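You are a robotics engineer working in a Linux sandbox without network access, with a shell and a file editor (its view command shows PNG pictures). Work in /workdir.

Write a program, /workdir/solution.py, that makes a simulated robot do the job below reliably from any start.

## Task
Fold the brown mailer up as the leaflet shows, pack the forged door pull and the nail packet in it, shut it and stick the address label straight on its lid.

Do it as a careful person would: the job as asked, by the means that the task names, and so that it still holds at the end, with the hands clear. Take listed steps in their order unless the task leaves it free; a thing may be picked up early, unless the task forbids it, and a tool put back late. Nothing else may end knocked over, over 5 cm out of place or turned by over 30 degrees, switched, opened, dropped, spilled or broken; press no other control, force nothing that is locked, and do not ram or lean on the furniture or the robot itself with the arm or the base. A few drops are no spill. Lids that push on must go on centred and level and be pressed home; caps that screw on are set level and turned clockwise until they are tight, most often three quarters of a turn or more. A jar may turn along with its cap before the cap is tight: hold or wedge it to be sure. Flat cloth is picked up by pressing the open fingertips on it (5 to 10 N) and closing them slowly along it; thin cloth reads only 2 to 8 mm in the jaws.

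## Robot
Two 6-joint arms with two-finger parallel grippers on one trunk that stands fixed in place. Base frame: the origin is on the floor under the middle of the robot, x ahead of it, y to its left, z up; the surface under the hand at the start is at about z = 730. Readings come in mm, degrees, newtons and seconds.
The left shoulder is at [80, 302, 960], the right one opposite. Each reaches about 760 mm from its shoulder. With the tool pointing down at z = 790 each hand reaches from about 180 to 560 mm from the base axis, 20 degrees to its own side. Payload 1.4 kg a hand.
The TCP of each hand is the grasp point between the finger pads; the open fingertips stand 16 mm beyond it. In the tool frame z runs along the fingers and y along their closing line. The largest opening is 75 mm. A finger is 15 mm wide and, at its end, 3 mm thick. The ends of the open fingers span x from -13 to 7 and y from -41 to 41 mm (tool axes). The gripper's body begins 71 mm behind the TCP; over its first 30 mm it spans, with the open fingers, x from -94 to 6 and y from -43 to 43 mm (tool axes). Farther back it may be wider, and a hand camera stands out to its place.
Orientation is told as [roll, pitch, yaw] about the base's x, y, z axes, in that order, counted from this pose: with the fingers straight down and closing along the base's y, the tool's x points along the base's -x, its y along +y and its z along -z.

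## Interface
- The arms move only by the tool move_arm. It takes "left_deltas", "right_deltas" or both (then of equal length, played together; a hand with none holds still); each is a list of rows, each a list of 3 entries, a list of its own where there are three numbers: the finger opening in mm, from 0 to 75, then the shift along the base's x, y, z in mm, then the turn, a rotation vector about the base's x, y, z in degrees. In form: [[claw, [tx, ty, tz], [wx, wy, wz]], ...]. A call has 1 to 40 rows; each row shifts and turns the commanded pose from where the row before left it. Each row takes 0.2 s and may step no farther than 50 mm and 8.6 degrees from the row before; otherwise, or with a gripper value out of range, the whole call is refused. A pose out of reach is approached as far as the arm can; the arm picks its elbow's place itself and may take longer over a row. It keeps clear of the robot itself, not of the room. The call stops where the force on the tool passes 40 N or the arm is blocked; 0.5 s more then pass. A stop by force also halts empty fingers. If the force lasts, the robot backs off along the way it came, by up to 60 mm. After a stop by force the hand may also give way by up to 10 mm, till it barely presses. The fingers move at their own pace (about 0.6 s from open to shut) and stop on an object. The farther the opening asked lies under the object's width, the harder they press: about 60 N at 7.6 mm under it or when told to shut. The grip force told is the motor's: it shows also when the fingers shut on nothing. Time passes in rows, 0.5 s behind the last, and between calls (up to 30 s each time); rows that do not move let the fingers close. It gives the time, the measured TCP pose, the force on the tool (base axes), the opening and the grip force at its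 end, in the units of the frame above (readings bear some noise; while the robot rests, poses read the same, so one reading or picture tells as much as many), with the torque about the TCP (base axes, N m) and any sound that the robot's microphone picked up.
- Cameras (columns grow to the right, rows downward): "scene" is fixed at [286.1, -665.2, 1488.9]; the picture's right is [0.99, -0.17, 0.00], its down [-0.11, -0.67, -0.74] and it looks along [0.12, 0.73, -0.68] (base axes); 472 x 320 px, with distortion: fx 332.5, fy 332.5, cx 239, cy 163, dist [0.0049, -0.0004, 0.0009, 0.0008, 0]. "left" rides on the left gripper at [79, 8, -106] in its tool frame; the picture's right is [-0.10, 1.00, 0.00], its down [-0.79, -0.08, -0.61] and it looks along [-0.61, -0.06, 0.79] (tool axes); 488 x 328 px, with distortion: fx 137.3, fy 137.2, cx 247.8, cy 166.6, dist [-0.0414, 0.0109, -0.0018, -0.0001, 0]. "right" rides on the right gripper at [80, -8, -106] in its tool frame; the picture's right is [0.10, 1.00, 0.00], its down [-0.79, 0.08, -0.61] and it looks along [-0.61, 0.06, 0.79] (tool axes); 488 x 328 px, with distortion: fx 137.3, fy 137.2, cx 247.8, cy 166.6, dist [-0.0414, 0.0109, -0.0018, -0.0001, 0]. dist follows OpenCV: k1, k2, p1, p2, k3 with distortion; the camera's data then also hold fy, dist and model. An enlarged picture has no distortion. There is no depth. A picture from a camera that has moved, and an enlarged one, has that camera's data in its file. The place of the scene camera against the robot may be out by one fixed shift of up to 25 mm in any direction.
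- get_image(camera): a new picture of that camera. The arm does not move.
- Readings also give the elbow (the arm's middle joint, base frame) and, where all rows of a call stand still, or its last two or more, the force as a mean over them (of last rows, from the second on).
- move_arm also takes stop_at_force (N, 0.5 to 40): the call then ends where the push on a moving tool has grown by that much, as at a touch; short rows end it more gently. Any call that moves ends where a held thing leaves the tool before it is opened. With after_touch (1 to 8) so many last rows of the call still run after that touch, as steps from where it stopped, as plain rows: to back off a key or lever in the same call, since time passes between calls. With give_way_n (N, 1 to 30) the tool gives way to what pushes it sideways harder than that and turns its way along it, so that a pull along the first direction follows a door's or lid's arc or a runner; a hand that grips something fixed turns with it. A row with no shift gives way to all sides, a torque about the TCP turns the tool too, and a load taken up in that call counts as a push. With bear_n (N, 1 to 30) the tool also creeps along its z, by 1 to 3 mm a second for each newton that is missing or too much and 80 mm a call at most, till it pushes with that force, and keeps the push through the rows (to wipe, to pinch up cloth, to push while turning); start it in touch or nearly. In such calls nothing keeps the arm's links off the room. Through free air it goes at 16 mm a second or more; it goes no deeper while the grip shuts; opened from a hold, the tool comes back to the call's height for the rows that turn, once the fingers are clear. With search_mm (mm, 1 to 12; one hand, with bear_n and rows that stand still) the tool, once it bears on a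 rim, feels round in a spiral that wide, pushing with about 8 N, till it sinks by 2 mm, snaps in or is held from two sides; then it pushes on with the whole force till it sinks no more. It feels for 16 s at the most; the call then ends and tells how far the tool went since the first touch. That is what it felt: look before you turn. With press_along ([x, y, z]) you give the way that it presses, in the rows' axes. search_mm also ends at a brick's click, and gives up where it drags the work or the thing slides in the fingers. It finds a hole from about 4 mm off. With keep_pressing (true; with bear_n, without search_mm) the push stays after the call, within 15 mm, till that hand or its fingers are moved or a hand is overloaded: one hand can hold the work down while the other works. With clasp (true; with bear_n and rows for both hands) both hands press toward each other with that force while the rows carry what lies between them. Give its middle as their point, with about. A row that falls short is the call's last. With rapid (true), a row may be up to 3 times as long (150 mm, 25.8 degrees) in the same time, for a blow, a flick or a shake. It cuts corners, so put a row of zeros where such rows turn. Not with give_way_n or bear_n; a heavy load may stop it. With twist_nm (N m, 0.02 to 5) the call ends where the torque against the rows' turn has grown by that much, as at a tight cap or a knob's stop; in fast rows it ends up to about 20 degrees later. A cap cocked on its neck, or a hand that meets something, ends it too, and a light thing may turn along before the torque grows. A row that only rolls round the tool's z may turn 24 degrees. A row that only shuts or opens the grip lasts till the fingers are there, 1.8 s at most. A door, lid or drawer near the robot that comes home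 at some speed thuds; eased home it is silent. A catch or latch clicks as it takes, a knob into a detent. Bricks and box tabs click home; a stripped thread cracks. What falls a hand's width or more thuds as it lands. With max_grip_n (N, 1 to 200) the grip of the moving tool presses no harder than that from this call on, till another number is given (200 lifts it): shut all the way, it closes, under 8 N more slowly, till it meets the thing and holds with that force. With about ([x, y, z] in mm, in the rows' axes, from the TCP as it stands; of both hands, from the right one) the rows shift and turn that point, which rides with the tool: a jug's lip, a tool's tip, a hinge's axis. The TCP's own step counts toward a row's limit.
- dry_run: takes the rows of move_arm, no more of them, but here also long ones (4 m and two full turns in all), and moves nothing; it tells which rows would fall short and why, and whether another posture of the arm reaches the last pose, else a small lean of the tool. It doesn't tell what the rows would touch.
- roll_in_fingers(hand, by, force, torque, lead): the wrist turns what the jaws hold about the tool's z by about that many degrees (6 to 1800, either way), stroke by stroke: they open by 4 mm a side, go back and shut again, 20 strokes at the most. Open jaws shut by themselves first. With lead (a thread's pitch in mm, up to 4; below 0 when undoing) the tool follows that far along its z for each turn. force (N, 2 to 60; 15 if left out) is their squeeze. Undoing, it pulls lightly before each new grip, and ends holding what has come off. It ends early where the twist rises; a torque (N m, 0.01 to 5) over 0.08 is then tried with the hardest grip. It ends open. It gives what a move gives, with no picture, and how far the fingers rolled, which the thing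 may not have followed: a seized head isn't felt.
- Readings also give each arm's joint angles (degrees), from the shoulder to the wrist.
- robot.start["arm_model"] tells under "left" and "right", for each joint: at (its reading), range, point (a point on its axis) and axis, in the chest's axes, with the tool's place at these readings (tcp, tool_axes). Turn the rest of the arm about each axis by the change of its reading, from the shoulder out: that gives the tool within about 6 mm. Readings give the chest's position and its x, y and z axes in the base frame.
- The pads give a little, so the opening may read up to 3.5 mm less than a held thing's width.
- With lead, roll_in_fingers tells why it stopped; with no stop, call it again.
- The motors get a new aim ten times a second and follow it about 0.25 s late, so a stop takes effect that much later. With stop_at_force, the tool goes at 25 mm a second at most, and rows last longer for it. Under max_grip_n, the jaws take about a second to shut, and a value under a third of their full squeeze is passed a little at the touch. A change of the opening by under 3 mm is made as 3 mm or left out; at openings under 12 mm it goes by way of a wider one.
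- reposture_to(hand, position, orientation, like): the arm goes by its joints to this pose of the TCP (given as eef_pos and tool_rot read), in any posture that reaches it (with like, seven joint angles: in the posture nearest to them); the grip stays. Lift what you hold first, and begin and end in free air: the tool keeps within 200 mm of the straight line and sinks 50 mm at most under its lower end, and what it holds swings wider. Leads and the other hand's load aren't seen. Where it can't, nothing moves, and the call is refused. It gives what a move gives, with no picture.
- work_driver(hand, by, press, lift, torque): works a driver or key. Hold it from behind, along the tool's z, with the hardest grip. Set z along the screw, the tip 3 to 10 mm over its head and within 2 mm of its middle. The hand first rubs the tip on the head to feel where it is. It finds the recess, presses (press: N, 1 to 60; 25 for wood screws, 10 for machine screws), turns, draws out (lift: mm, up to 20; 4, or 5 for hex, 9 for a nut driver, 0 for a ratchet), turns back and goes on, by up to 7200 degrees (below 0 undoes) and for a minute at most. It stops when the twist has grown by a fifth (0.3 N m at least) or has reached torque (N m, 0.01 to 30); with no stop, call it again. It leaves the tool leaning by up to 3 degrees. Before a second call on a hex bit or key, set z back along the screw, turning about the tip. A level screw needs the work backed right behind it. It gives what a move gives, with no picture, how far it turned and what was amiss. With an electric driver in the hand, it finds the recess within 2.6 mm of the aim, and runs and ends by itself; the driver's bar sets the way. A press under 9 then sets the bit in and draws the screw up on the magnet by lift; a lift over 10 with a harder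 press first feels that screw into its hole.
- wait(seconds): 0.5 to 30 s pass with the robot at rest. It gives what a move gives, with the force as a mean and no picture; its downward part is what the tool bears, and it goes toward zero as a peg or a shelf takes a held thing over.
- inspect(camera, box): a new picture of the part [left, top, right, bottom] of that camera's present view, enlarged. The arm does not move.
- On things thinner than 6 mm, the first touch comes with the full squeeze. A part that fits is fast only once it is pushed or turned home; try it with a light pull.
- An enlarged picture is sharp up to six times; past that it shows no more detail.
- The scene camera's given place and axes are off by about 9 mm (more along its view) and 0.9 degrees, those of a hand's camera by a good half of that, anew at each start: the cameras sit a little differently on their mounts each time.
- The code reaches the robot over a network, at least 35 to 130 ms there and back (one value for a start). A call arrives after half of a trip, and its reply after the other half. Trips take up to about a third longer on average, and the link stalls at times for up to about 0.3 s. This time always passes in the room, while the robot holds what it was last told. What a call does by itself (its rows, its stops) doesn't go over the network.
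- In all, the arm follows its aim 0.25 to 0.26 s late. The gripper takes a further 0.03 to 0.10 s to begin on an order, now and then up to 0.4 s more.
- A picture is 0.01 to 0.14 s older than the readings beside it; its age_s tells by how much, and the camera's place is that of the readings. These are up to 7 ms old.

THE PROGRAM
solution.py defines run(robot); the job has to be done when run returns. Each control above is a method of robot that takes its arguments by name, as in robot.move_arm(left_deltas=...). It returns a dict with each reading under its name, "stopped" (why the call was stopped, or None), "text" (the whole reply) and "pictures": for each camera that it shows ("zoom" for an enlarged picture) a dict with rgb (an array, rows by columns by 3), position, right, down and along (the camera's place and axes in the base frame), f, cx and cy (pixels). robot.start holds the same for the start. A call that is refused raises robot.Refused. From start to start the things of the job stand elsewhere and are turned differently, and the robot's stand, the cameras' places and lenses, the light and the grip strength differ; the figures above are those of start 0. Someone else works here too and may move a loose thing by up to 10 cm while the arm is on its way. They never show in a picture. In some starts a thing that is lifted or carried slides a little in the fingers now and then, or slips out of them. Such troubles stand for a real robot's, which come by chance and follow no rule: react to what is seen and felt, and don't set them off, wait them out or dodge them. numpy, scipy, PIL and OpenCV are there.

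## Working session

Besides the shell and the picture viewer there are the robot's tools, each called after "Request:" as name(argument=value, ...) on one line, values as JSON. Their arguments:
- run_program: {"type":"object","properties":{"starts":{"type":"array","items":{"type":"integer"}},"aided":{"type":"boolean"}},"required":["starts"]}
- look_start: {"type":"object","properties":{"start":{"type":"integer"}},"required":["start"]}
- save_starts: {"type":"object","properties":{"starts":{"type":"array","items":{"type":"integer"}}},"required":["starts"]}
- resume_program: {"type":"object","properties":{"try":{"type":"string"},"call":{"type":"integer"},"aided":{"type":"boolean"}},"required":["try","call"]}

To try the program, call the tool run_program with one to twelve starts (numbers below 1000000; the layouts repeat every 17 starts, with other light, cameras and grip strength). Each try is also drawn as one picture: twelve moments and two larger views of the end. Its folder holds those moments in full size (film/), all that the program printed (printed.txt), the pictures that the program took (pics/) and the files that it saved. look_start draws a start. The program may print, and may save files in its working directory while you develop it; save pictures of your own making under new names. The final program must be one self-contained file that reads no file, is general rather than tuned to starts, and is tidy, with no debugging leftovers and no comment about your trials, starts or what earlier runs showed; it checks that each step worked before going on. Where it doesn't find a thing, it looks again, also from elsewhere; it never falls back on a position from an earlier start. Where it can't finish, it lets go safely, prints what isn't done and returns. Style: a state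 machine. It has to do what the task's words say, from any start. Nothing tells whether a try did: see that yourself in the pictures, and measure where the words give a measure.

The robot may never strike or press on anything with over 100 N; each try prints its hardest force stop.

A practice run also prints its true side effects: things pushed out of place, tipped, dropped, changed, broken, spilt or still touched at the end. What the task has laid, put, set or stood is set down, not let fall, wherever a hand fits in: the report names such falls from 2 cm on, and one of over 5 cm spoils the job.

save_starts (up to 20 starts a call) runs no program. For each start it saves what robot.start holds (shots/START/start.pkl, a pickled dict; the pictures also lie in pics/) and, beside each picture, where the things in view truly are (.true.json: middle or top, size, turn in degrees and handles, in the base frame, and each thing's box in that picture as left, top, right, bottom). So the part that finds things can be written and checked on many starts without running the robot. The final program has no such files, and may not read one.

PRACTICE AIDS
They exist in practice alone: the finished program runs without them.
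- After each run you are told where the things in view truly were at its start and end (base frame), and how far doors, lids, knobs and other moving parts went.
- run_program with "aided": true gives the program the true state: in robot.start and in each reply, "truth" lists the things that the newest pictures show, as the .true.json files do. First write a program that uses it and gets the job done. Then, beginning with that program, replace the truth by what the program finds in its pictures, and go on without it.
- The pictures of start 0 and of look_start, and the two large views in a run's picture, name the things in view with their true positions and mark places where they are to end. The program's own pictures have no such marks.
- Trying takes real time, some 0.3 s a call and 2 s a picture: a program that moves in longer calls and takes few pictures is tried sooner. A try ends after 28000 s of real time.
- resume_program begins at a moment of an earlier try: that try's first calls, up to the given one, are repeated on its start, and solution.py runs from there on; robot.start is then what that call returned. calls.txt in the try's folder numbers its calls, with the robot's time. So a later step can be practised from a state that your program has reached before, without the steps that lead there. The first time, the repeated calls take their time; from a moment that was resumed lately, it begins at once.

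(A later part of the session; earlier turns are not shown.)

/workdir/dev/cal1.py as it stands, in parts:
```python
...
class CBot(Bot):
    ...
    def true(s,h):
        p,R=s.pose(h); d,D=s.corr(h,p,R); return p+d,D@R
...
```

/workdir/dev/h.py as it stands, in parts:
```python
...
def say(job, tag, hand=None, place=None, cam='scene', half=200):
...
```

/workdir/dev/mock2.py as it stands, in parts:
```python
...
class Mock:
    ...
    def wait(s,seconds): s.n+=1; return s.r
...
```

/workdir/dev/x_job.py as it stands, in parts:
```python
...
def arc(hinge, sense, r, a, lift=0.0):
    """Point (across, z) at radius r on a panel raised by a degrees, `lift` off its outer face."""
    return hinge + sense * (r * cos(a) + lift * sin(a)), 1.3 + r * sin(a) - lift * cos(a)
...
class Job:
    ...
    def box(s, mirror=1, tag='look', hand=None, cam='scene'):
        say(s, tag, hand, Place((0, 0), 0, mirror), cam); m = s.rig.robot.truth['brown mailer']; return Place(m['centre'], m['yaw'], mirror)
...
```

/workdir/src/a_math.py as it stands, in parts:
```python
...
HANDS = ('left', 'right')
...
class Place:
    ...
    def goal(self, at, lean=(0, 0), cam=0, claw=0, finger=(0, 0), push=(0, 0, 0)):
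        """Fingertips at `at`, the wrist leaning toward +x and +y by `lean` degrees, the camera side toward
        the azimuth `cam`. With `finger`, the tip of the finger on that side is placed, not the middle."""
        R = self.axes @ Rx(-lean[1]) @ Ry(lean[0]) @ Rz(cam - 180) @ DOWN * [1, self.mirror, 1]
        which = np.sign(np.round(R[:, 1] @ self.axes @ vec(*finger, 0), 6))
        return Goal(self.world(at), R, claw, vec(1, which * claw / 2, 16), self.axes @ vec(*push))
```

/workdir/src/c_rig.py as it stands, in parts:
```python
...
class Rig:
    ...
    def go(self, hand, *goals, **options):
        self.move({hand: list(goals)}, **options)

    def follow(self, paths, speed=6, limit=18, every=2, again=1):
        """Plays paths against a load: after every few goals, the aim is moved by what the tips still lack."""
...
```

```bash
cd /workdir; cat dev/clear.py; cat dev/mock2.py; tail -40 runs/051_start9/printed.txt
```

```text
"""offline clearance: gripper point cloud against the hinged panels"""
import pickle, numpy as np
for f in ('a_math','b_arm','c_rig','d_mailer'): exec(open(f'/workdir/src/{f}.py').read())
from scipy.spatial import cKDTree
np.set_printoptions(precision=0, suppress=True, linewidth=200)
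ST=pickle.load(open('/workdir/shots/9/start.pkl','rb')); ARMS={h:Arm(ST,h) for h in HANDS}
def fill(poly,step=2.5):
    poly=np.array(poly,np.float32); lo,hi=poly.min(0),poly.max(0)
    G=[(x,y) for x in np.arange(lo[0],hi[0],step) for y in np.arange(lo[1],hi[1],step) if cv2.pointPolygonTest(poly,(float(x),float(y)),False)>0]
    for a,b in zip(poly,np.roll(poly,-1,0)): G+=list(np.linspace(a,b,int(norm(b-a)/step)+2))
    return np.array(G,float)
FLAT={n:np.c_[fill(p),np.zeros(len(fill(p)))] for n,p in PANELS.items()}
PLATE=fill([(7,16),(-5,16),(-20,-2),(-40,-25),(-55,-39),(-75,-50),(-93,-54),(-93,-74),(7,-74)],6)
def boxpts(a,b,step=8):
    G=np.array(np.meshgrid(*[np.linspace(l,h,int((h-l)/step)+2) for l,h in zip(a,b)])).reshape(3,-1).T
    return G[((G==a)|(G==b)).any(1)]
BODY=np.vstack([boxpts((-94,-43,-95),(6,43,-75)),boxpts((70,-15,-137),(100,15,-107)),boxpts((0,-5,-130),(70,5,-120)),[(-43+30*cos(a),30*sin(a),z) for a in range(0,360,15) for z in range(-160,-94,8)]])
def cloud(g):
    t=np.interp(-PLATE[:,1],[-16,0,10,22,38,55],[2,5,7,11,17,25])
    F=np.vstack([np.c_[PLATE[:,0],s*(g.claw/2+k*t),PLATE[:,1]] for s in(1,-1) for k in(0,1)])
    L=np.vstack([F,BODY]); return (L-g.tip)@g.R.T+g.p, L
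class Scene:
    def __init__(s,angles): s.T={n:cKDTree(folded(n,p,angles)) for n,p in FLAT.items()}
    def gaps(s,g,P,free=(),tipfree=12):
        """gap to each panel; for panels in free, points within tipfree of the tip level are ignored"""
        W,L=cloud(g); X=P.local(W); out={}
        for n,T in s.T.items():
            m=L[:,2]<16-tipfree if n in free else np.ones(len(L),bool)
            out[n]=T.query(X[m],distance_upper_bound=40)[0].min()-1.3
        return out,X
def kin(h,g):
    q,room,B=ARMS[h].solve(g.p-g.R@g.tip,g.R); low=B[:,2]<980
    return room,(B[low,0]-RADII[low]).min()-170,B
def armgap(a,b): return (norm(a[:,None]-b)-RADII[:,None]-RADII).min()
"""kinematic dry check of solution.py: python3 dev/mock2.py [x y yaw]  (box truth stays fixed)"""
import sys,pickle,json,os,numpy as np,runpy,io,contextlib,traceback
G=runpy.run_path('/workdir/solution.py'); G=G['run'].__globals__
class Refused(Exception): pass
class Mock:
    Refused=Refused
    def __init__(s,n=9):
        s.start=pickle.load(open(f'/workdir/shots/{n}/start.pkl','rb')); T={}
        for c in['scene','left','right']:
            for t in json.load(open(f'/workdir/shots/{n}/pics/000_{c}.true.json'))['things']: T[t['name']]=t
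        s.A={h:G['Arm'](s.start,h) for h in G['HANDS']}; s.pics=s.start['pictures']; s.n=0
        if G['RESUME']:
            ck=pickle.load(open(f"/workdir/runs/{G['RESUME'][0]}/ck_{G['RESUME'][1]}.pkl",'rb')); T=ck['truth']; rig=ck['job'][2]['rig'][2]; s.start.update(rig['state']); s.P=dict(rig['command']); s.n=ck['n']
        else: s.P={h:(np.array(s.start[h+'_eef_pos']),G['Rotation'].from_euler('xyz',s.start[h+'_tool_rot'],degrees=True).as_matrix()@G['DOWN']) for h in s.A}
        if len(sys.argv)>3: T['brown mailer'].update(centre=[float(sys.argv[1]),float(sys.argv[2]),731],yaw=float(sys.argv[3]))
        for t in T.values():
            if 'front wall' in t['name']: t['now']=max(t['now'],20)
        s.start['truth']=list(T.values()); s.r={k:v for k,v in s.start.items() if k!='arm_model'}; s.r['pictures']={}
    def move_arm(s,**k):
        s.r=dict(s.r); s.n+=1; H=[h for h in s.A if k.get(h+'_deltas')]; n=len(k[H[0]+'_deltas']); assert 1<=n<=40; bad={}
        for i in range(n):
            for h in H:
                c,d,w=k[h+'_deltas'][i]; assert 0<=c<=75 and np.linalg.norm(d)<=50.001 and np.linalg.norm(w)<=8.6,(c,d,w)
                s.P[h]=(s.P[h][0]+d,G['turn'](w)@s.P[h][1]); s.r[h+'_gripper_width']=max(c,2)
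            S={h:s.A[h].solve(*s.P[h]) for h in s.A}; R=G['RADII']
            v={'gap':(G['norm'](S['left'][2][:,None]-S['right'][2])-R[:,None]-R).min()+8}
            for h in H: v['room '+h]=S[h][1]-3; v['body '+h]=(S[h][2][:,0]-R+1000*(S[h][2][:,2]>980)).min()-160; v['table '+h]=(S[h][2][3:,2]-R[3:]).min()-730
            for a,b in v.items():
                if b<0 and b<bad.get(a,(0,))[0]: bad[a]=(round(b),S[a.split()[-1]][0].round() if 'room' in a else '')
        if bad: print('MOCK',s.n,[f.lineno-L0 for f in traceback.extract_stack() if f.filename.endswith('solution.py') and f.lineno>L0 and f.name not in('run','call','step')],bad,file=sys.stderr)
        for h in H:
            p,R=s.P[h]; s.r[h+'_eef_pos']=p.tolist(); s.r[h+'_tool_rot']=G['Rotation'].from_matrix(R@G['DOWN']).as_euler('xyz',degrees=True).tolist(); s.r[h+'_wrist_force']=[0,0,14]
        s.r['t']+=.6+.2*n; return s.r
    def setbox(s,P):
        for t in s.start['truth']:
            if t['name']=='brown mailer': t.update(centre=[*P.xy,731],yaw=P.yaw)
    def wait(s,seconds): s.n+=1; return s.r
    def get_image(s,camera): s.n+=1; return {'pictures':{camera:s.pics[camera]},'truth':s.start['truth']}
    def inspect(s,camera,box): s.n+=1; return {'pictures':{'zoom':s.pics[camera]},'truth':s.start['truth']}
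L0=sum(len(open(f'/workdir/src/{f}.py').readlines()) for f in('a_math','b_arm','c_rig','d_mailer'))
m=Mock(); os.chdir('/tmp')
for nm in('carry','drag'):
    def wrapm(f):
        def g(s,*a,**k):
            r=f(s,*a,**k); P=[x for x in a if isinstance(x,G['Place'])][0]; m.setbox(P); return r
        return g
    if hasattr(G['Job'],nm): setattr(G['Job'],nm,wrapm(getattr(G['Job'],nm)))
buf=io.StringIO()
with contextlib.redirect_stdout(buf): G['run'](m)
t=buf.getvalue(); print(t[t.find('File'):] if 'File' in t else '', [l for l in t.split('\n') if 'TROUBLE' in l or l.startswith('(')]); print('mock',m.n,'calls',round(m.r['t']),'s')
== side @137
#138 210s look | lfe77 fw89 rbe-5 lbe73 bw77 tf11 l-4 [393, 45, 732] -90 
#142 219s nip l[84.8 18.3 23.6][85 18 24] F[ 1 -2  2] g2.6 r[-43.8 -56.2  12.9][-40 -53  16] F[-1 -1 14] g2.0 | lfe77 fw89 rbe-5 lbe89 bw77 tf11 l-4 [393, 45, 731] -90 
#144 221s down l[85.7 11.2 10.2][83 15 14] F[ 1 -6 22] g2.9 r[-43.7 -56.   12.8][-39 -52  17] F[ 0  0 15] g2.0 | lfe76 fw89 rbe-5 lbe89 bw93 tf11 l-4 [393, 45, 731] -90 
#147 224s free l[86.8  7.8 15.1][87  8 15] F[ 0  2 -4] g13.6 r[-43.7 -56.3  13. ][-40 -53  17] F[-2  0 15] g2.0 | lfe66 fw89 rbe-5 lbe78 bw83 tf11 l-4 [393, 45, 732] -90 
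#150 228s down l[85.9  2.6  6.4][85  3  7] F[ 0 -4  8] g2.9 r[-43.6 -56.2  13. ][-40 -53  16] F[-1 -1 14] g2.0 | lfe62 fw89 rbe-5 lbe88 bw92 tf11 l-4 [393, 45, 731] -90 
#155 233s held l[83.6  2.7  6.7][83  4  8] F[1 0 3] g2.0 r[-72.3 -58.5  89.1][-70 -56  91] F[ 4  3 -1] g40.0 | lfe62 fw81 rbe-5 lbe89 bw92 tf11 l-4 [394, 47, 732] -90 
== ears2 @155
#156 233s look | lfe62 fw81 rbe-5 lbe89 bw92 tf11 l-4 [394, 47, 732] -90 
#159 236s look | lfe62 fw81 rbe-5 lbe89 bw92 tf11 l-6 [394, 47, 732] -90 
#163 244s 85 l[-87.6   2.    5.2][-87   3   7] F[-1 -3  9] g2.0 r[ 88.7 -31.5  20.9][ 89 -34  20] F[ 4 -4  3] g0.0 | lfe60 rfe90 fw80 rbe-5 lbe86 bw92 tf11 l-6 [401, 45, 732] -87 
#166 246s 128 l[-87.7   2.    5.2][-86   4   7] F[ 0 -2 10] g2.0 r[ 59.3 -34.6  20.5][ 59 -33  22] F[1 1 4] g0.0 | lfe61 rfe147 fw78 rbe-5 lbe86 bw92 tf11 l-6 [401, 45, 732] -87 
#170 259s rel l[-87.7   2.    5.2][-86   4   7] F[-1 -1  9] g2.0 r[159.  -34.  107.4][159 -35 106] F[ 0 -1 -3] g0.0 | lfe61 rfe87 fw78 rbe-5 lbe86 bw93 tf11 l-6 [401, 45, 731] -87 
#174 265s 85 l[-87.9   2.1   5.2][-86   4   7] F[ 1 -2  9] g2.0 r[90.4  4.3  9.6][91  6 10] F[ 0  4 -3] g0.0 | lfe61 rfe87 fw78 rbe-6 lbe86 bw93 tf11 l-6 [401, 45, 731] -87 
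#177 268s 128 l[-87.9   2.1   5.2][-86   4   7] F[ 0 -2  9] g2.0 r[61.8 12.4  9.6][61 14 11] F[0 1 2] g0.0 | lfe61 rfe97 fw77 rbe-6 lbe86 bw93 tf11 l-6 [401, 45, 731] -87 
#181 280s rel l[-87.9   2.1   5.2][-86   5   7] F[ 0 -1 10] g2.0 r[160.9  16.3 108.1][161  15 107] F[-1  0 -3] g0.0 | lfe61 rfe97 fw75 rbe-6 lbe86 bw93 tf11 l-6 [401, 45, 731] -87 
== under @181
#182 280s look | lfe61 rfe97 fw75 rbe-6 lbe86 bw93 tf11 l-6 [401, 45, 731] -87 
#185 284s tilt l[-88.4   4.   11. ][-86   8  13] F[3 5 0] g2.0 r[225.3   0.5  50.7][225   1  52] F[0 1 3] g0.0 | lfe62 rfe97 low3 fw75 rbe-6 lbe86 bw90 tf11 l-6 [393, 50, 741] -89 5
#187 287s under l[-85.2   2.3  11.2][-83   6  13] F[2 4 0] g2.0 r[183.4  -3.2   8.6][183  -3   9] F[3 0 4] g0.0 | lfe62 rfe97 low3 fw75 rbe-6 lbe86 bw90 tf11 l-6 [395, 53, 741] -89 5
#189 288s hold l[-82.3   0.9   4.9][-82   4   7] F[-3 -2 12] g2.0 r[180.3  -1.2   8.5][180  -1   9] F[2 0 2] g0.0 | lfe62 rfe97 riw9 rwt11 row5 fw75 rbe-6 lbe89 bw93 tf11 l-6 [397, 51, 732] -90 
== side_fold @189
#190 288s look | lfe62 rfe97 riw9 rwt11 row5 fw75 rbe-6 lbe89 bw93 tf11 l-6 [397, 51, 732] -90 
#194 295s 90 l[-83.3   1.6   4.6][-83   4   7] F[-3 -4 14] g2.0 r[ 91.6 -11.   85.5][ 92 -12  84] F[ 2  0 -2] g0.0 | lfe62 rfe83 rwt32 fw75 rbe-6 lbe89 bw93 tf11 l-6 [395, 50, 731] -91 
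#198 300s b80 l[-83.4   1.6   4.6][-82   5   7] F[-2 -3 15] g2.0 r[54.3 -5.3 64.5][56 -8 63] F[ 3 -5  2] g54.2 | lfe62 rfe83 rwt32 fw75 rbe-6 lbe89 bw93 tf11 l-6 [395, 50, 731] -91 
#200 301s b110 l[-83.4   1.6   4.6][-83   4   7] F[-2 -3 14] g2.0 r[49.2 -5.3 49.2][51 -9 46] F[ 3 -5  0] g54.2 | lfe62 rfe83 rwt32 fw75 rbe-6 lbe89 bw93 tf11 l-6 [395, 50, 731] -91 
#202 303s plunge l[-82.6   0.7   4.6][-81   4   7] F[-1 -3 13] g2.0 r[65.7 -2.1 19.7][71 -5 17] F[ 9 -3  4] g50.5 | lfe62 rfe83 rwt32 fw75 rbe-6 lbe89 rlw6 bw93 tf11 l-6 [396, 51, 731] -91 
== seat @202
#203 303s look | lfe62 rfe83 rwt32 fw75 rbe-6 lbe89 rlw6 bw93 tf11 l-6 [396, 51, 731] -91 
#205 304s near r[ 87.5 -15.8  11.6][ 87 -16  12] F[ 0 -1  3] g32.5 | lfe62 rfe83 rwt32 fw75 rbe-6 lbe89 rlw6 bw93 tf11 l-6 [399, 53, 731] -89 
#208 307s shut r[ 85.5 -15.6  11.4][ 85 -15  12] F[0 2 0] g2.3 | lfe62 rfe89 rwt32 fw75 rbe-6 lbe89 rlw6 bw93 tf11 l-6 [399, 53, 731] -89 
#210 308s down r[ 85.3 -16.4  10.4][ 86 -16  11] F[2 0 3] g2.3 | lfe62 rfe89 rwt32 fw75 rbe-6 lbe89 rlw6 bw93 tf11 l-6 [399, 53, 731] -89 
#212 310s down r[ 85.2 -16.4   9.1][ 86 -16  10] F[ 4 -2 10] g2.6 | lfe62 rfe89 rwt32 fw75 rbe-6 lbe89 rlw6 bw93 tf11 l-6 [399, 53, 731] -89 
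#215 312s open r[ 85.3 -15.8  10.2][ 86 -16  10] F[1 0 0] g40.3 | lfe62 rfe87 rwt32 fw76 rbe-6 lbe89 rlw6 bw93 tf11 l-6 [399, 53, 731] -89 
== second @215
```

```bash
cd /workdir; ls v | head -80; python3 - <<'E'
import json
t=json.load(open('shots/9/'+[f for f in __import__('os').listdir('shots/9') if 'scene' in f and 'true' in f][0])) if [f for f in __import__('os').listdir('shots/9') if 'scene' in f and 'true' in f] else None
print(__import__('os').listdir('shots/9'))
print(t)
E
```

```text
a.png
all_scene.png
cal_005_start1.pkl
cal_005_start9.pkl
m.png
rect_raw.png
s0_left.png
s0_right.png
s0_scene.png
['start.pkl', 'pics']
None
```

```bash
cd /workdir; ./pv 051_start9 3 1.1 144 150 170 174 177 189; python3 - <<'E'
import json
t=json.load(open('shots/9/pics/000_scene.true.json'))
for k,v in t.items():
    if k!='things': print(k,v)
for x in t['things']: print(x)
E
```

```text
time_s 0.0
{'name': 'brown mailer', 'centre': [415.0, 78.0, 731.0], 'size': [176.0, 108.0, 3.0], 'yaw': -111.0, 'tilt': 0, 'foot_top_z': [730.0, 733.0], 'box': [184, 177, 250, 231]}
{'name': 'forged door pull', 'centre': [519.0, 365.0, 744.0], 'size': [134.0, 29.0, 30.0], 'yaw': 118.0, 'tilt': 0, 'foot_top_z': [729.0, 759.0], 'box': [242, 129, 267, 151]}
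{'name': 'brown mailer inside', 'top': [419.0, 77.0, 733.0], 'size': [132.0, 81.0], 'yaw': -111.0}
{'name': 'nail packet', 'centre': [407.0, 354.0, 739.0], 'size': [75.0, 36.0, 18.0], 'yaw': 157.0, 'tilt': 0, 'foot_top_z': [730.0, 748.0], 'box': [206, 134, 232, 148]}
{'name': 'address label', 'centre': [586.0, -218.0, 805.0], 'size': [89.0, 45.0, 0.0], 'yaw': -87.0, 'tilt': 0, 'foot_top_z': [805.0, 806.0], 'box': [290, 264, 326, 311]}
{'name': 'brown mailer left front ear', 'centre': [381.0, 207.0, 731.0], 'handles': [[391.0, 223.0, 731.0]], 'moves': 'turns', 'axis': [0.93, -0.36, 0.0], 'pivot': [371.0, 186.0, 731.0], 'now': -0.0, 'shut_open': [90.0, 0.0], 'box': [197, 165, 219, 177]}
{'name': 'brown mailer right front ear', 'centre': [303.0, 5.0, 731.0], 'handles': [[300.0, -13.0, 731.0]], 'moves': 'turns', 'axis': [-0.93, 0.36, 0.0], 'pivot': [310.0, 28.0, 731.0], 'now': -0.0, 'shut_open': [90.0, 0.0], 'box': [162, 214, 183, 233]}
{'name': 'brown mailer left inner wall', 'centre': [477.0, 238.0, 731.0], 'handles': [[483.0, 254.0, 731.0]], 'moves': 'turns', 'axis': [0.93, -0.36, 0.0], 'pivot': [468.0, 214.0, 731.0], 'now': 0.0, 'shut_open': [90.0, 0.0], 'box': [223, 156, 260, 173]}
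{'name': 'brown mailer right inner wall', 'centre': [353.0, -82.0, 731.0], 'handles': [[347.0, -98.0, 731.0]], 'moves': 'turns', 'axis': [-0.93, 0.36, 0.0], 'pivot': [362.0, -58.0, 731.0], 'now': 0.0, 'shut_open': [90.0, 0.0], 'box': [163, 237, 214, 267]}
{'name': 'brown mailer left wall top', 'centre': [466.0, 211.0, 731.0], 'moves': 'turns', 'axis': [0.93, -0.36, 0.0], 'pivot': [465.0, 208.0, 731.0], 'now': 0.0, 'shut_open': [90.0, 0.0], 'box': [222, 165, 255, 174]}
{'name': 'brown mailer right wall top', 'centre': [363.0, -55.0, 731.0], 'moves': 'turns', 'axis': [-0.93, 0.36, 0.0], 'pivot': [365.0, -52.0, 731.0], 'now': 0.0, 'shut_open': [90.0, 0.0], 'box': [173, 236, 215, 249]}
{'name': 'brown mailer left outer wall', 'centre': [456.0, 184.0, 731.0], 'moves': 'turns', 'axis': [0.93, -0.36, 0.0], 'pivot': [447.0, 161.0, 731.0], 'now': -0.0, 'shut_open': [90.0, 0.0], 'box': [214, 166, 256, 186]}
{'name': 'brown mailer right outer wall', 'centre': [374.0, -28.0, 731.0], 'moves': 'turns', 'axis': [-0.93, 0.36, 0.0], 'pivot': [383.0, -4.0, 731.0], 'now': -0.0, 'shut_open': [90.0, 0.0], 'box': [173, 220, 225, 249]}
{'name': 'brown mailer front wall', 'centre': [341.0, 107.0, 731.0], 'moves': 'turns', 'axis': [0.36, 0.93, 0.0], 'pivot': [365.0, 98.0, 731.0], 'now': 0.0, 'shut_open': [90.0, 0.0], 'box': [166, 174, 213, 219]}
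{'name': 'brown mailer right back ear', 'centre': [449.0, -51.0, 731.0], 'handles': [[439.0, -67.0, 731.0]], 'moves': 'turns', 'axis': [-0.93, 0.36, 0.0], 'pivot': [459.0, -30.0, 731.0], 'now': 0.0, 'shut_open': [90.0, 0.0], 'box': [219, 231, 245, 251]}
{'name': 'brown mailer left back ear', 'centre': [527.0, 151.0, 731.0], 'handles': [[530.0, 170.0, 731.0]], 'moves': 'turns', 'axis': [0.93, -0.36, 0.0], 'pivot': [520.0, 128.0, 731.0], 'now': 0.0, 'shut_open': [90.0, 0.0], 'box': [250, 176, 268, 190]}
```

View /workdir/v/m.png

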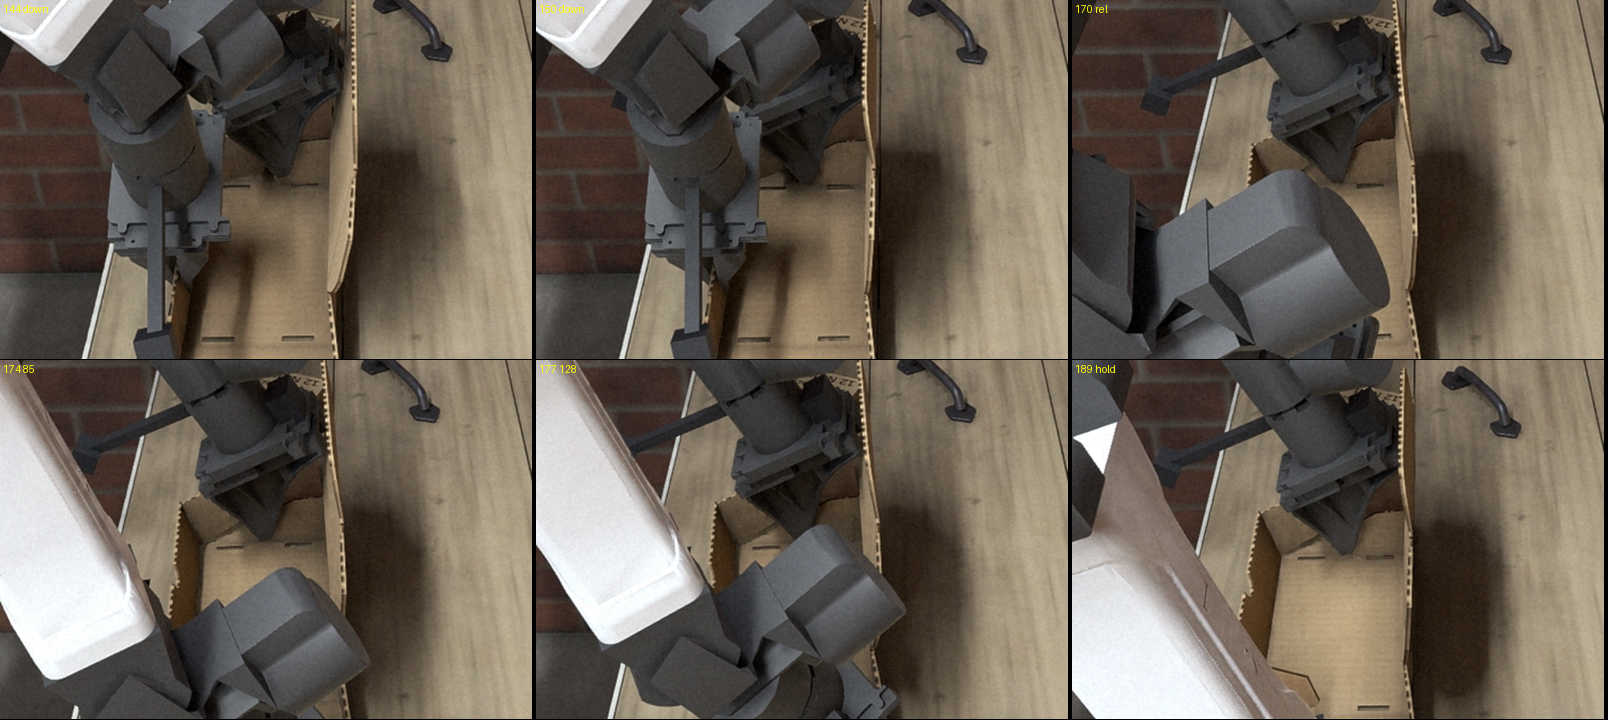

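```bash
cd /workdir; grep -HE "(fw|bw)1[3-9][0-9]" runs/*/printed.txt | cut -c1-230 | tail -30; echo; grep -hE "shut|down|open" runs/04[5-9]*/printed.txt runs/050*/printed.txt | cut -c1-200
```

```text
runs/034_start9/printed.txt:#48 58s 140 l[ 24.8 -23.5  27.9][ 28 -25  27] F[ 4 -8  6] g0.0 r[28.4 11.  -1. ][24  7  6] F[ 0  6 25] g0.0 | fw136 l8 [383, 33, 731] -180 
runs/039_start9/printed.txt:#80 106s 140 l[ 6.1 -2.6 -2.2][-2  4  6] F[-3  0 26] g0.0 r[ 2.3 24.6 29. ][ 6 26 29] F[ 7 13 10] g0.0 | fw80 bw134 tf9 l-29 llw-4 [382, 26, 731] -180 
runs/039_start9/printed.txt:#82 115s held l[ 6.1 -1.8 -2.2][-1  3  5] F[-2 -3 26] g0.0 r[ 2.2 25.1 28.8][ 4 26 29] F[ 4 12 10] g0.0 | fw80 bw134 tf9 l-30 llw-4 [382, 27, 731] -180 
runs/044_start9/printed.txt:#83 112s 140 l[  3.5 -13.6  -0.6][ -2 -11   5] F[-2 -6 21] g0.0 r[ 2.2 20.7 25.5][ 5 22 27] F[ 6 14 15] g0.0 | fw67 rbe-14 lbe-14 bw142 tf9 l-22 [382, 27, 731] -180 
runs/044_start9/printed.txt:#85 125s held l[  3.5 -13.8  -0.6][ -3 -10   5] F[-3 -5 22] g0.0 r[ 2.2 20.2 25.3][ 2 21 27] F[ 3 10 13] g0.0 | fw67 rbe-17 lbe-17 bw142 tf9 l-22 [382, 27, 731] -180 

#164 240s shut l[84.5 -4.4 14.3][85 -5 14] F[-1  0 -2] g9.0 | lfe90 liw124 lwt55 low91 fw90 rbe-5 lbe90 bw79 tf11 l-4 [396, 51, 732] -90 
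#164 239s shut l[83.2 -3.6 16.8][ 86 -10  14] F[ 1 -5 -7] g12.2 | lfe90 liw122 lwt51 low90 fw92 rbe-5 lbe90 bw78 tf11 l-4 [396, 51, 734] -89 2
#167 240s down l[83.4 -4.4 16.2][83 -4 16] F[-1  1  0] g9.6 | lfe90 liw123 lwt54 low91 fw92 rbe-5 lbe90 bw79 tf11 l-4 [396, 52, 734] -89 2
#169 242s down l[84.1 -4.7 14.7][82 -1 17] F[-2  2  5] g9.0 | lfe90 liw122 lwt56 low90 fw92 rbe-5 lbe90 bw80 tf11 l-4 [396, 52, 733] -89 2
#171 243s down l[84.4 -5.  13.9][84 -5 15] F[ 1 -3 10] g8.7 | lfe90 liw122 lwt58 low90 fw92 rbe-5 lbe90 bw80 tf11 l-4 [396, 52, 733] -89 2
#173 244s down l[84.3 -5.1 12.7][82 -1 16] F[-1  0 15] g8.7 | lfe90 liw121 lwt59 low90 fw92 rbe-5 lbe90 bw81 tf11 l-4 [396, 52, 733] -89 1
#177 252s down l[85.  -3.6 12.8][87 -7 12] F[ 4 -6  6] g8.7 | lfe90 liw120 lwt59 low90 fw92 rbe-5 lbe90 bw81 tf11 l-6 [389, 55, 732] -91 
#179 253s down l[85.1 -3.9 12.3][86 -7 13] F[ 3 -7 13] g8.7 | lfe90 liw120 lwt59 low90 fw92 rbe-5 lbe90 bw81 tf11 l-6 [389, 55, 732] -91 
#182 256s open l[81.1 -4.4 13.4][79 -1 15] F[-2  3  1] g29.6 | lfe89 liw110 lwt51 low89 fw83 rbe-5 lbe89 rlw-3 bw80 tf11 l-5 [389, 58, 732] -92 
#164 239s shut l[ 82.5 -10.3  18.2][ 82 -10  18] F[-3  3 -9] g11.3 | lfe90 liw123 lwt52 low90 fw92 rbe-5 lbe90 bw79 tf11 l-4 [395, 52, 734] -89 2
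#168 241s down l[ 84.2 -11.   15.5][82 -8 18] F[-1  0  8] g9.0 | lfe90 liw122 lwt56 low91 fw92 rbe-5 lbe90 bw80 tf11 l-4 [395, 52, 733] -89 2
#170 242s down l[ 84.3 -11.   14.6][82 -7 18] F[ 0 -3 17] g8.7 | lfe90 liw122 lwt58 low90 fw92 rbe-5 lbe90 bw80 tf11 l-4 [395, 52, 733] -89 1
#182 255s down l[ 83.2 -10.6  14.6][82 -8 16] F[1 0 7] g8.7 | lfe90 liw120 lwt60 low90 fw92 rbe-5 lbe90 bw81 tf11 l-3 [393, 55, 731] -89 
#184 256s down l[ 83.3 -10.4  13.7][ 84 -11  14] F[ 4 -7 16] g8.7 | lfe90 liw120 lwt60 low90 fw92 rbe-5 lbe90 bw81 tf11 l-3 [393, 55, 731] -89 
#187 258s open l[80.2 -9.8 14.9][ 81 -11  14] F[ 1 -1  1] g29.6 | lfe89 liw109 lwt53 low89 fw83 rbe-5 lbe89 bw81 tf11 l-4 [391, 57, 732] -90 
#173 244s down l[ 84.6 -10.5  17.3][82 -7 20] F[ 0 -2 12] g9.6 | lfe90 liw122 lwt56 low90 fw90 rbe-5 lbe90 bw80 tf11 l-4 [395, 52, 732] -89 
#175 245s down l[84.8 -9.9 13.7][ 85 -10  14] F[ 3 -7 15] g9.3 | lfe90 liw121 lwt59 low90 fw90 rbe-5 lbe90 bw80 tf11 l-4 [395, 52, 731] -89 
#177 246s down l[84.7 -9.3 10.7][82 -6 14] F[ 0 -2 15] g9.0 | lfe90 liw119 lwt60 low90 fw90 rbe-5 lbe90 bw81 tf11 l-4 [395, 52, 731] -89 
#179 247s down l[84.7 -8.5  7.7][82 -5 11] F[ 0 -2 14] g9.3 | lfe90 liw119 lwt60 low90 fw90 rbe-5 lbe90 bw81 tf11 l-4 [395, 52, 731] -89 
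#182 250s open l[83.3 -8.   8.9][83 -7  9] F[-1  1  0] g20.0 | lfe90 liw116 lwt56 low90 fw90 rbe-5 lbe90 bw81 tf11 l-4 [395, 52, 732] -89 
#167 241s down l[ 84.2 -11.2  15.4][82 -8 18] F[ 0 -1 11] g9.0 | lfe90 liw122 lwt56 low91 fw92 rbe-5 lbe90 bw80 tf11 l-4 [395, 52, 733] -89 2
#169 242s down l[ 84.7 -10.7  14.1][83 -8 17] F[ 2 -5 20] g8.7 | lfe90 liw121 lwt58 low90 fw92 rbe-5 lbe90 bw80 tf11 l-4 [395, 52, 732] -89 1
#171 244s down l[ 84.6 -10.4  12.3][81 -4 18] F[ 1 -5 29] g8.7 | lfe90 liw120 lwt59 low90 fw91 rbe-5 lbe90 bw81 tf11 l-4 [395, 52, 731] -89 
#173 245s down l[ 85.6 -10.9   9.6][82 -5 15] F[ 2 -6 31] g8.7 | lfe90 liw119 lwt60 low90 fw91 rbe-5 lbe90 bw81 tf11 l-4 [395, 52, 731] -89 
#175 246s down l[ 85.6 -11.3   8.2][84 -9 12] F[  4 -10  31] g8.7 | lfe90 liw118 lwt61 low90 fw90 rbe-5 lbe90 bw81 tf11 l-4 [395, 52, 731] -89 
#177 247s down l[ 85.9 -11.1   7. ][83 -7 11] F[ 2 -9 32] g9.0 | lfe90 liw118 lwt62 low90 fw90 rbe-5 lbe90 bw81 tf11 l-4 [395, 52, 731] -89 
#180 251s open l[83.4 -7.7 12.8][83 -9 12] F[-1 -1  0] g19.7 | lfe90 liw114 lwt58 low90 fw90 rbe-5 lbe90 bw82 tf11 l-4 [395, 52, 731] -89 
```

```bash
cd /workdir; cp dev/x_job.py dev/x_job_old2.py; cat > dev/y1.py <<'E'
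def back_wall(s):
    rig, F, K = s.rig, s.F, s.K; P = s.box(s.m, 'free'); X = 24
    hold = lambda z, push=(0, 0, 0): P.goal((X, 25, z), lean=(0, 40), push=push)
    rig.go(K, hold(60), hold(9), speed=20); rig.go(K, hold(3), hold(2, (0, 0, -20)), speed=8)
    lift = lambda y, z, lean=45, push=(0, 0, 0): P.goal((X, y, z), lean=(0, -lean), push=push)
    rig.go(F, lift(-90, 70), lift(-80, 42))
    rig.follow({F: [lift(*arc(-54, -1, 42, a, 4), l) for a, l in ((90, 45), (105, 40), (120, 30), (132, 22), (140, 20))]}); say(s, '140', HANDS, P)
    for f in (10, 18, 26, 32):
        rig.go(F, lift(*arc(-54, -1, 44, 150, 4), 20, (0, .4 * f, -.9 * f)), speed=3); say(s, f'f{f}', HANDS, P)
    for k in range(2):
        rig.wait(10); say(s, 'held', HANDS, P)
    rig.go(F, lift(*arc(-54, -1, 42, 130, 4), 25), lift(*arc(-54, -1, 42, 110, 4), 35), lift(-70, 50), lift(-80, 85), speed=8); say(s, 'rel', HANDS, P)
    for k in range(3):
        rig.wait(20); say(s, 'rest')
Job.back_wall = back_wall
E
SRC="src/a_math.py src/b_arm.py src/c_rig.py src/d_mailer.py dev/x_job.py dev/y1.py" ./b 034_start9 51; python3 dev/mock2.py
```

```text
 []
mock 80 calls 90 s
```

Request:
resume_program(try="034_start9", call=51, aided=true)

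```text
start 9: the program ran to its end; ended at 173 s after 29 calls; force stops 0; side effects: pc box is still touched; picture: runs/052_start9/film.png
truly, at the start (base frame, mm): brown mailer middle [415.0, 78.0, 731.0], turned -111.0 degrees; forged door pull middle [519.0, 365.0, 744.0], turned 118.0 degrees; brown mailer inside top [419.0, 77.0, 733.0], turned -111.0 degrees; nail packet middle [407.0, 354.0, 739.0], turned 157.0 degrees; address label middle [586.0, -218.0, 805.0], turned -87.0 degrees; brown mailer left front ear middle [381.0, 207.0, 731.0], turned to -0.0 degrees (shut 90.0, open 0.0); brown mailer right front ear middle [303.0, 5.0, 731.0], turned to -0.0 degrees (shut 90.0, open 0.0); brown mailer left inner wall middle [477.0, 238.0, 731.0], turned to 0.0 degrees (shut 90.0, open 0.0); brown mailer right inner wall middle [353.0, -82.0, 731.0], turned to 0.0 degrees (shut 90.0, open 0.0); brown mailer left wall top middle [466.0, 211.0, 731.0], turned to 0.0 degrees (shut 90.0, open 0.0); brown mailer right wall top middle [363.0, -55.0, 731.0], turned to 0.0 degrees (shut 90.0, open 0.0); brown mailer left outer wall middle [456.0, 184.0, 731.0], turned to -0.0 degrees (shut 90.0, open 0.0); brown mailer right outer wall middle [374.0, -28.0, 731.0], turned to -0.0 degrees (shut 90.0, open 0.0); brown mailer front wall middle [341.0, 107.0, 731.0], turned to 0.0 degrees (shut 90.0, open 0.0); brown mailer right back ear middle [449.0, -51.0, 731.0], turned to 0.0 degrees (shut 90.0, open 0.0); brown mailer left back ear middle [527.0, 151.0, 731.0], turned to 0.0 degrees (shut 90.0, open 0.0)
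truly, at the end (base frame, mm): brown mailer middle [383.0, 32.0, 731.0], turned -179.0 degrees; forged door pull middle [519.0, 365.0, 744.0], turned 118.0 degrees; brown mailer inside top [383.0, 28.0, 733.0], turned -179.0 degrees; nail packet middle [407.0, 354.0, 739.0], turned 157.0 degrees; address label middle [586.0, -218.0, 805.0], turned -87.0 degrees; brown mailer back wall middle [383.0, -47.0, 731.0], turned to 0.0 degrees (shut 90.0, open 0.0); brown mailer front wall middle [382.0, 84.0, 757.0], turned to 94.2 degrees (shut 90.0, open 0.0); brown mailer right back ear middle [275.0, -47.0, 732.0], turned to 0.1 degrees (shut 90.0, open 0.0); brown mailer right outer wall middle [269.0, 31.0, 732.0], turned to 0.1 degrees (shut 90.0, open 0.0); brown mailer right front ear middle [279.0, 98.0, 757.0], turned to -38.0 degrees (shut 90.0, open 0.0); brown mailer lid middle [384.0, -125.0, 739.0], turned to 7.9 degrees (shut 90.0, open 0.0); brown mailer right wall top middle [240.0, 31.0, 732.0], turned to -0.0 degrees (shut 90.0, open 0.0); brown mailer right lid wing middle [289.0, -127.0, 739.0], turned to 0.1 degrees (shut 90.0, open 0.0); brown mailer left back ear middle [492.0, -45.0, 732.0], turned to 0.3 degrees (shut 90.0, open 0.0); brown mailer left outer wall middle [497.0, 33.0, 732.0], turned to 0.0 degrees (shut 90.0, open 0.0); brown mailer left front ear middle [485.0, 100.0, 757.0], turned to -38.0 degrees (shut 90.0, open 0.0)
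truly, parts that move: brown mailer left front ear turns from 90 (shut) to 0 (open) degrees: -0 at the start, -67.8 to 0.5 on the way, -38 at the end; brown mailer right front ear turns from 90 (shut) to 0 (open) degrees: -0 at the start, -67.8 to 0.5 on the way, -38 at the end; brown mailer left inner wall turns from 90 (shut) to 0 (open) degrees: 0 at the start, 0 to 0 on the way, -0 at the end; brown mailer right inner wall turns from 90 (shut) to 0 (open) degrees: 0 at the start, 0 to 0 on the way, -0 at the end; brown mailer left wall top turns from 90 (shut) to 0 (open) degrees: 0 at the start, 0 to 0 on the way, -0 at the end; brown mailer right wall top turns from 90 (shut) to 0 (open) degrees: 0 at the start, 0 to 0 on the way, -0 at the end; brown mailer left outer wall turns from 90 (shut) to 0 (open) degrees: -0 at the start, -0 to 0.6 on the way, 0 at the end; brown mailer right outer wall turns from 90 (shut) to 0 (open) degrees: -0 at the start, -4.9 to 0.5 on the way, 0.1 at the end
== back_wall @51
#52 71s free | fw81 l8 [383, 29, 732] -179 
#60 82s 140 l[ 24.  -22.2  32.7][ 25 -22  33] F[ 3 -2  5] g0.0 r[28.4 27.1 -0.4][24 24  5] F[-2  7 20] g0.0 | fw135 l8 [383, 30, 731] -179 
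#62 83s f10 l[ 24.8 -17.7  27.8][ 25 -18  29] F[ 2 -5 11] g0.0 r[28.4 27.1 -0.4][24 24  5] F[-1  7 21] g0.0 | lfe-14 rfe-14 fw142 l8 [383, 30, 731] -179 
#64 84s f18 l[ 24.9 -15.6  25.5][ 23 -15  28] F[ 0 -7 14] g0.0 r[28.4 27.1 -0.4][23 24  5] F[-2  6 21] g0.0 | lfe-24 rfe-24 fw146 l8 [383, 30, 731] -179 
#66 85s f26 l[ 25.1 -14.6  23.3][ 24 -15  25] F[ 1 -7 14] g0.0 r[28.3 27.1 -0.4][24 24  5] F[-1  7 22] g0.0 | lfe-34 rfe-34 fw149 l8 [383, 30, 731] -179 
#68 86s f32 l[ 24.9 -13.4  20.8][ 21 -11  24] F[-3 -3 14] g0.0 r[28.3 27.  -0.4][24 24  5] F[-2  7 20] g0.0 | lfe-49 rfe-49 fw153 l8 [383, 30, 731] -179 
#70 97s held l[ 24.6 -10.9  18.5][ 23 -10  20] F[ 0 -2  8] g0.0 r[28.4 28.  -0.3][24 25  5] F[-1  7 20] g0.0 | lfe-65 rfe-65 fw157 l8 [383, 31, 731] -179 
#72 108s held l[ 24.6 -10.8  18. ][22 -9 20] F[-1 -2  9] g0.0 r[28.5 27.9 -0.2][24 25  5] F[-1  7 21] g0.0 | lfe-68 rfe-68 fw158 l8 [383, 31, 731] -179 
#74 111s rel l[ 22.9 -79.2  81.3][ 23 -79  81] F[ 0  2 -4] g0.0 r[28.5 27.7 -0.2][25 25  5] F[-1  6 20] g0.0 | lfe-38 rfe-38 fw94 l8 [383, 31, 731] -179 
#76 132s rest | lfe-38 rfe-38 fw94 l8 [383, 31, 731] -179 
#78 152s rest | lfe-38 rfe-38 fw94 l8 [383, 32, 731] -179 
#80 173s rest | lfe-38 rfe-38 fw94 l8 [383, 32, 731] -179 
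== None @80
```

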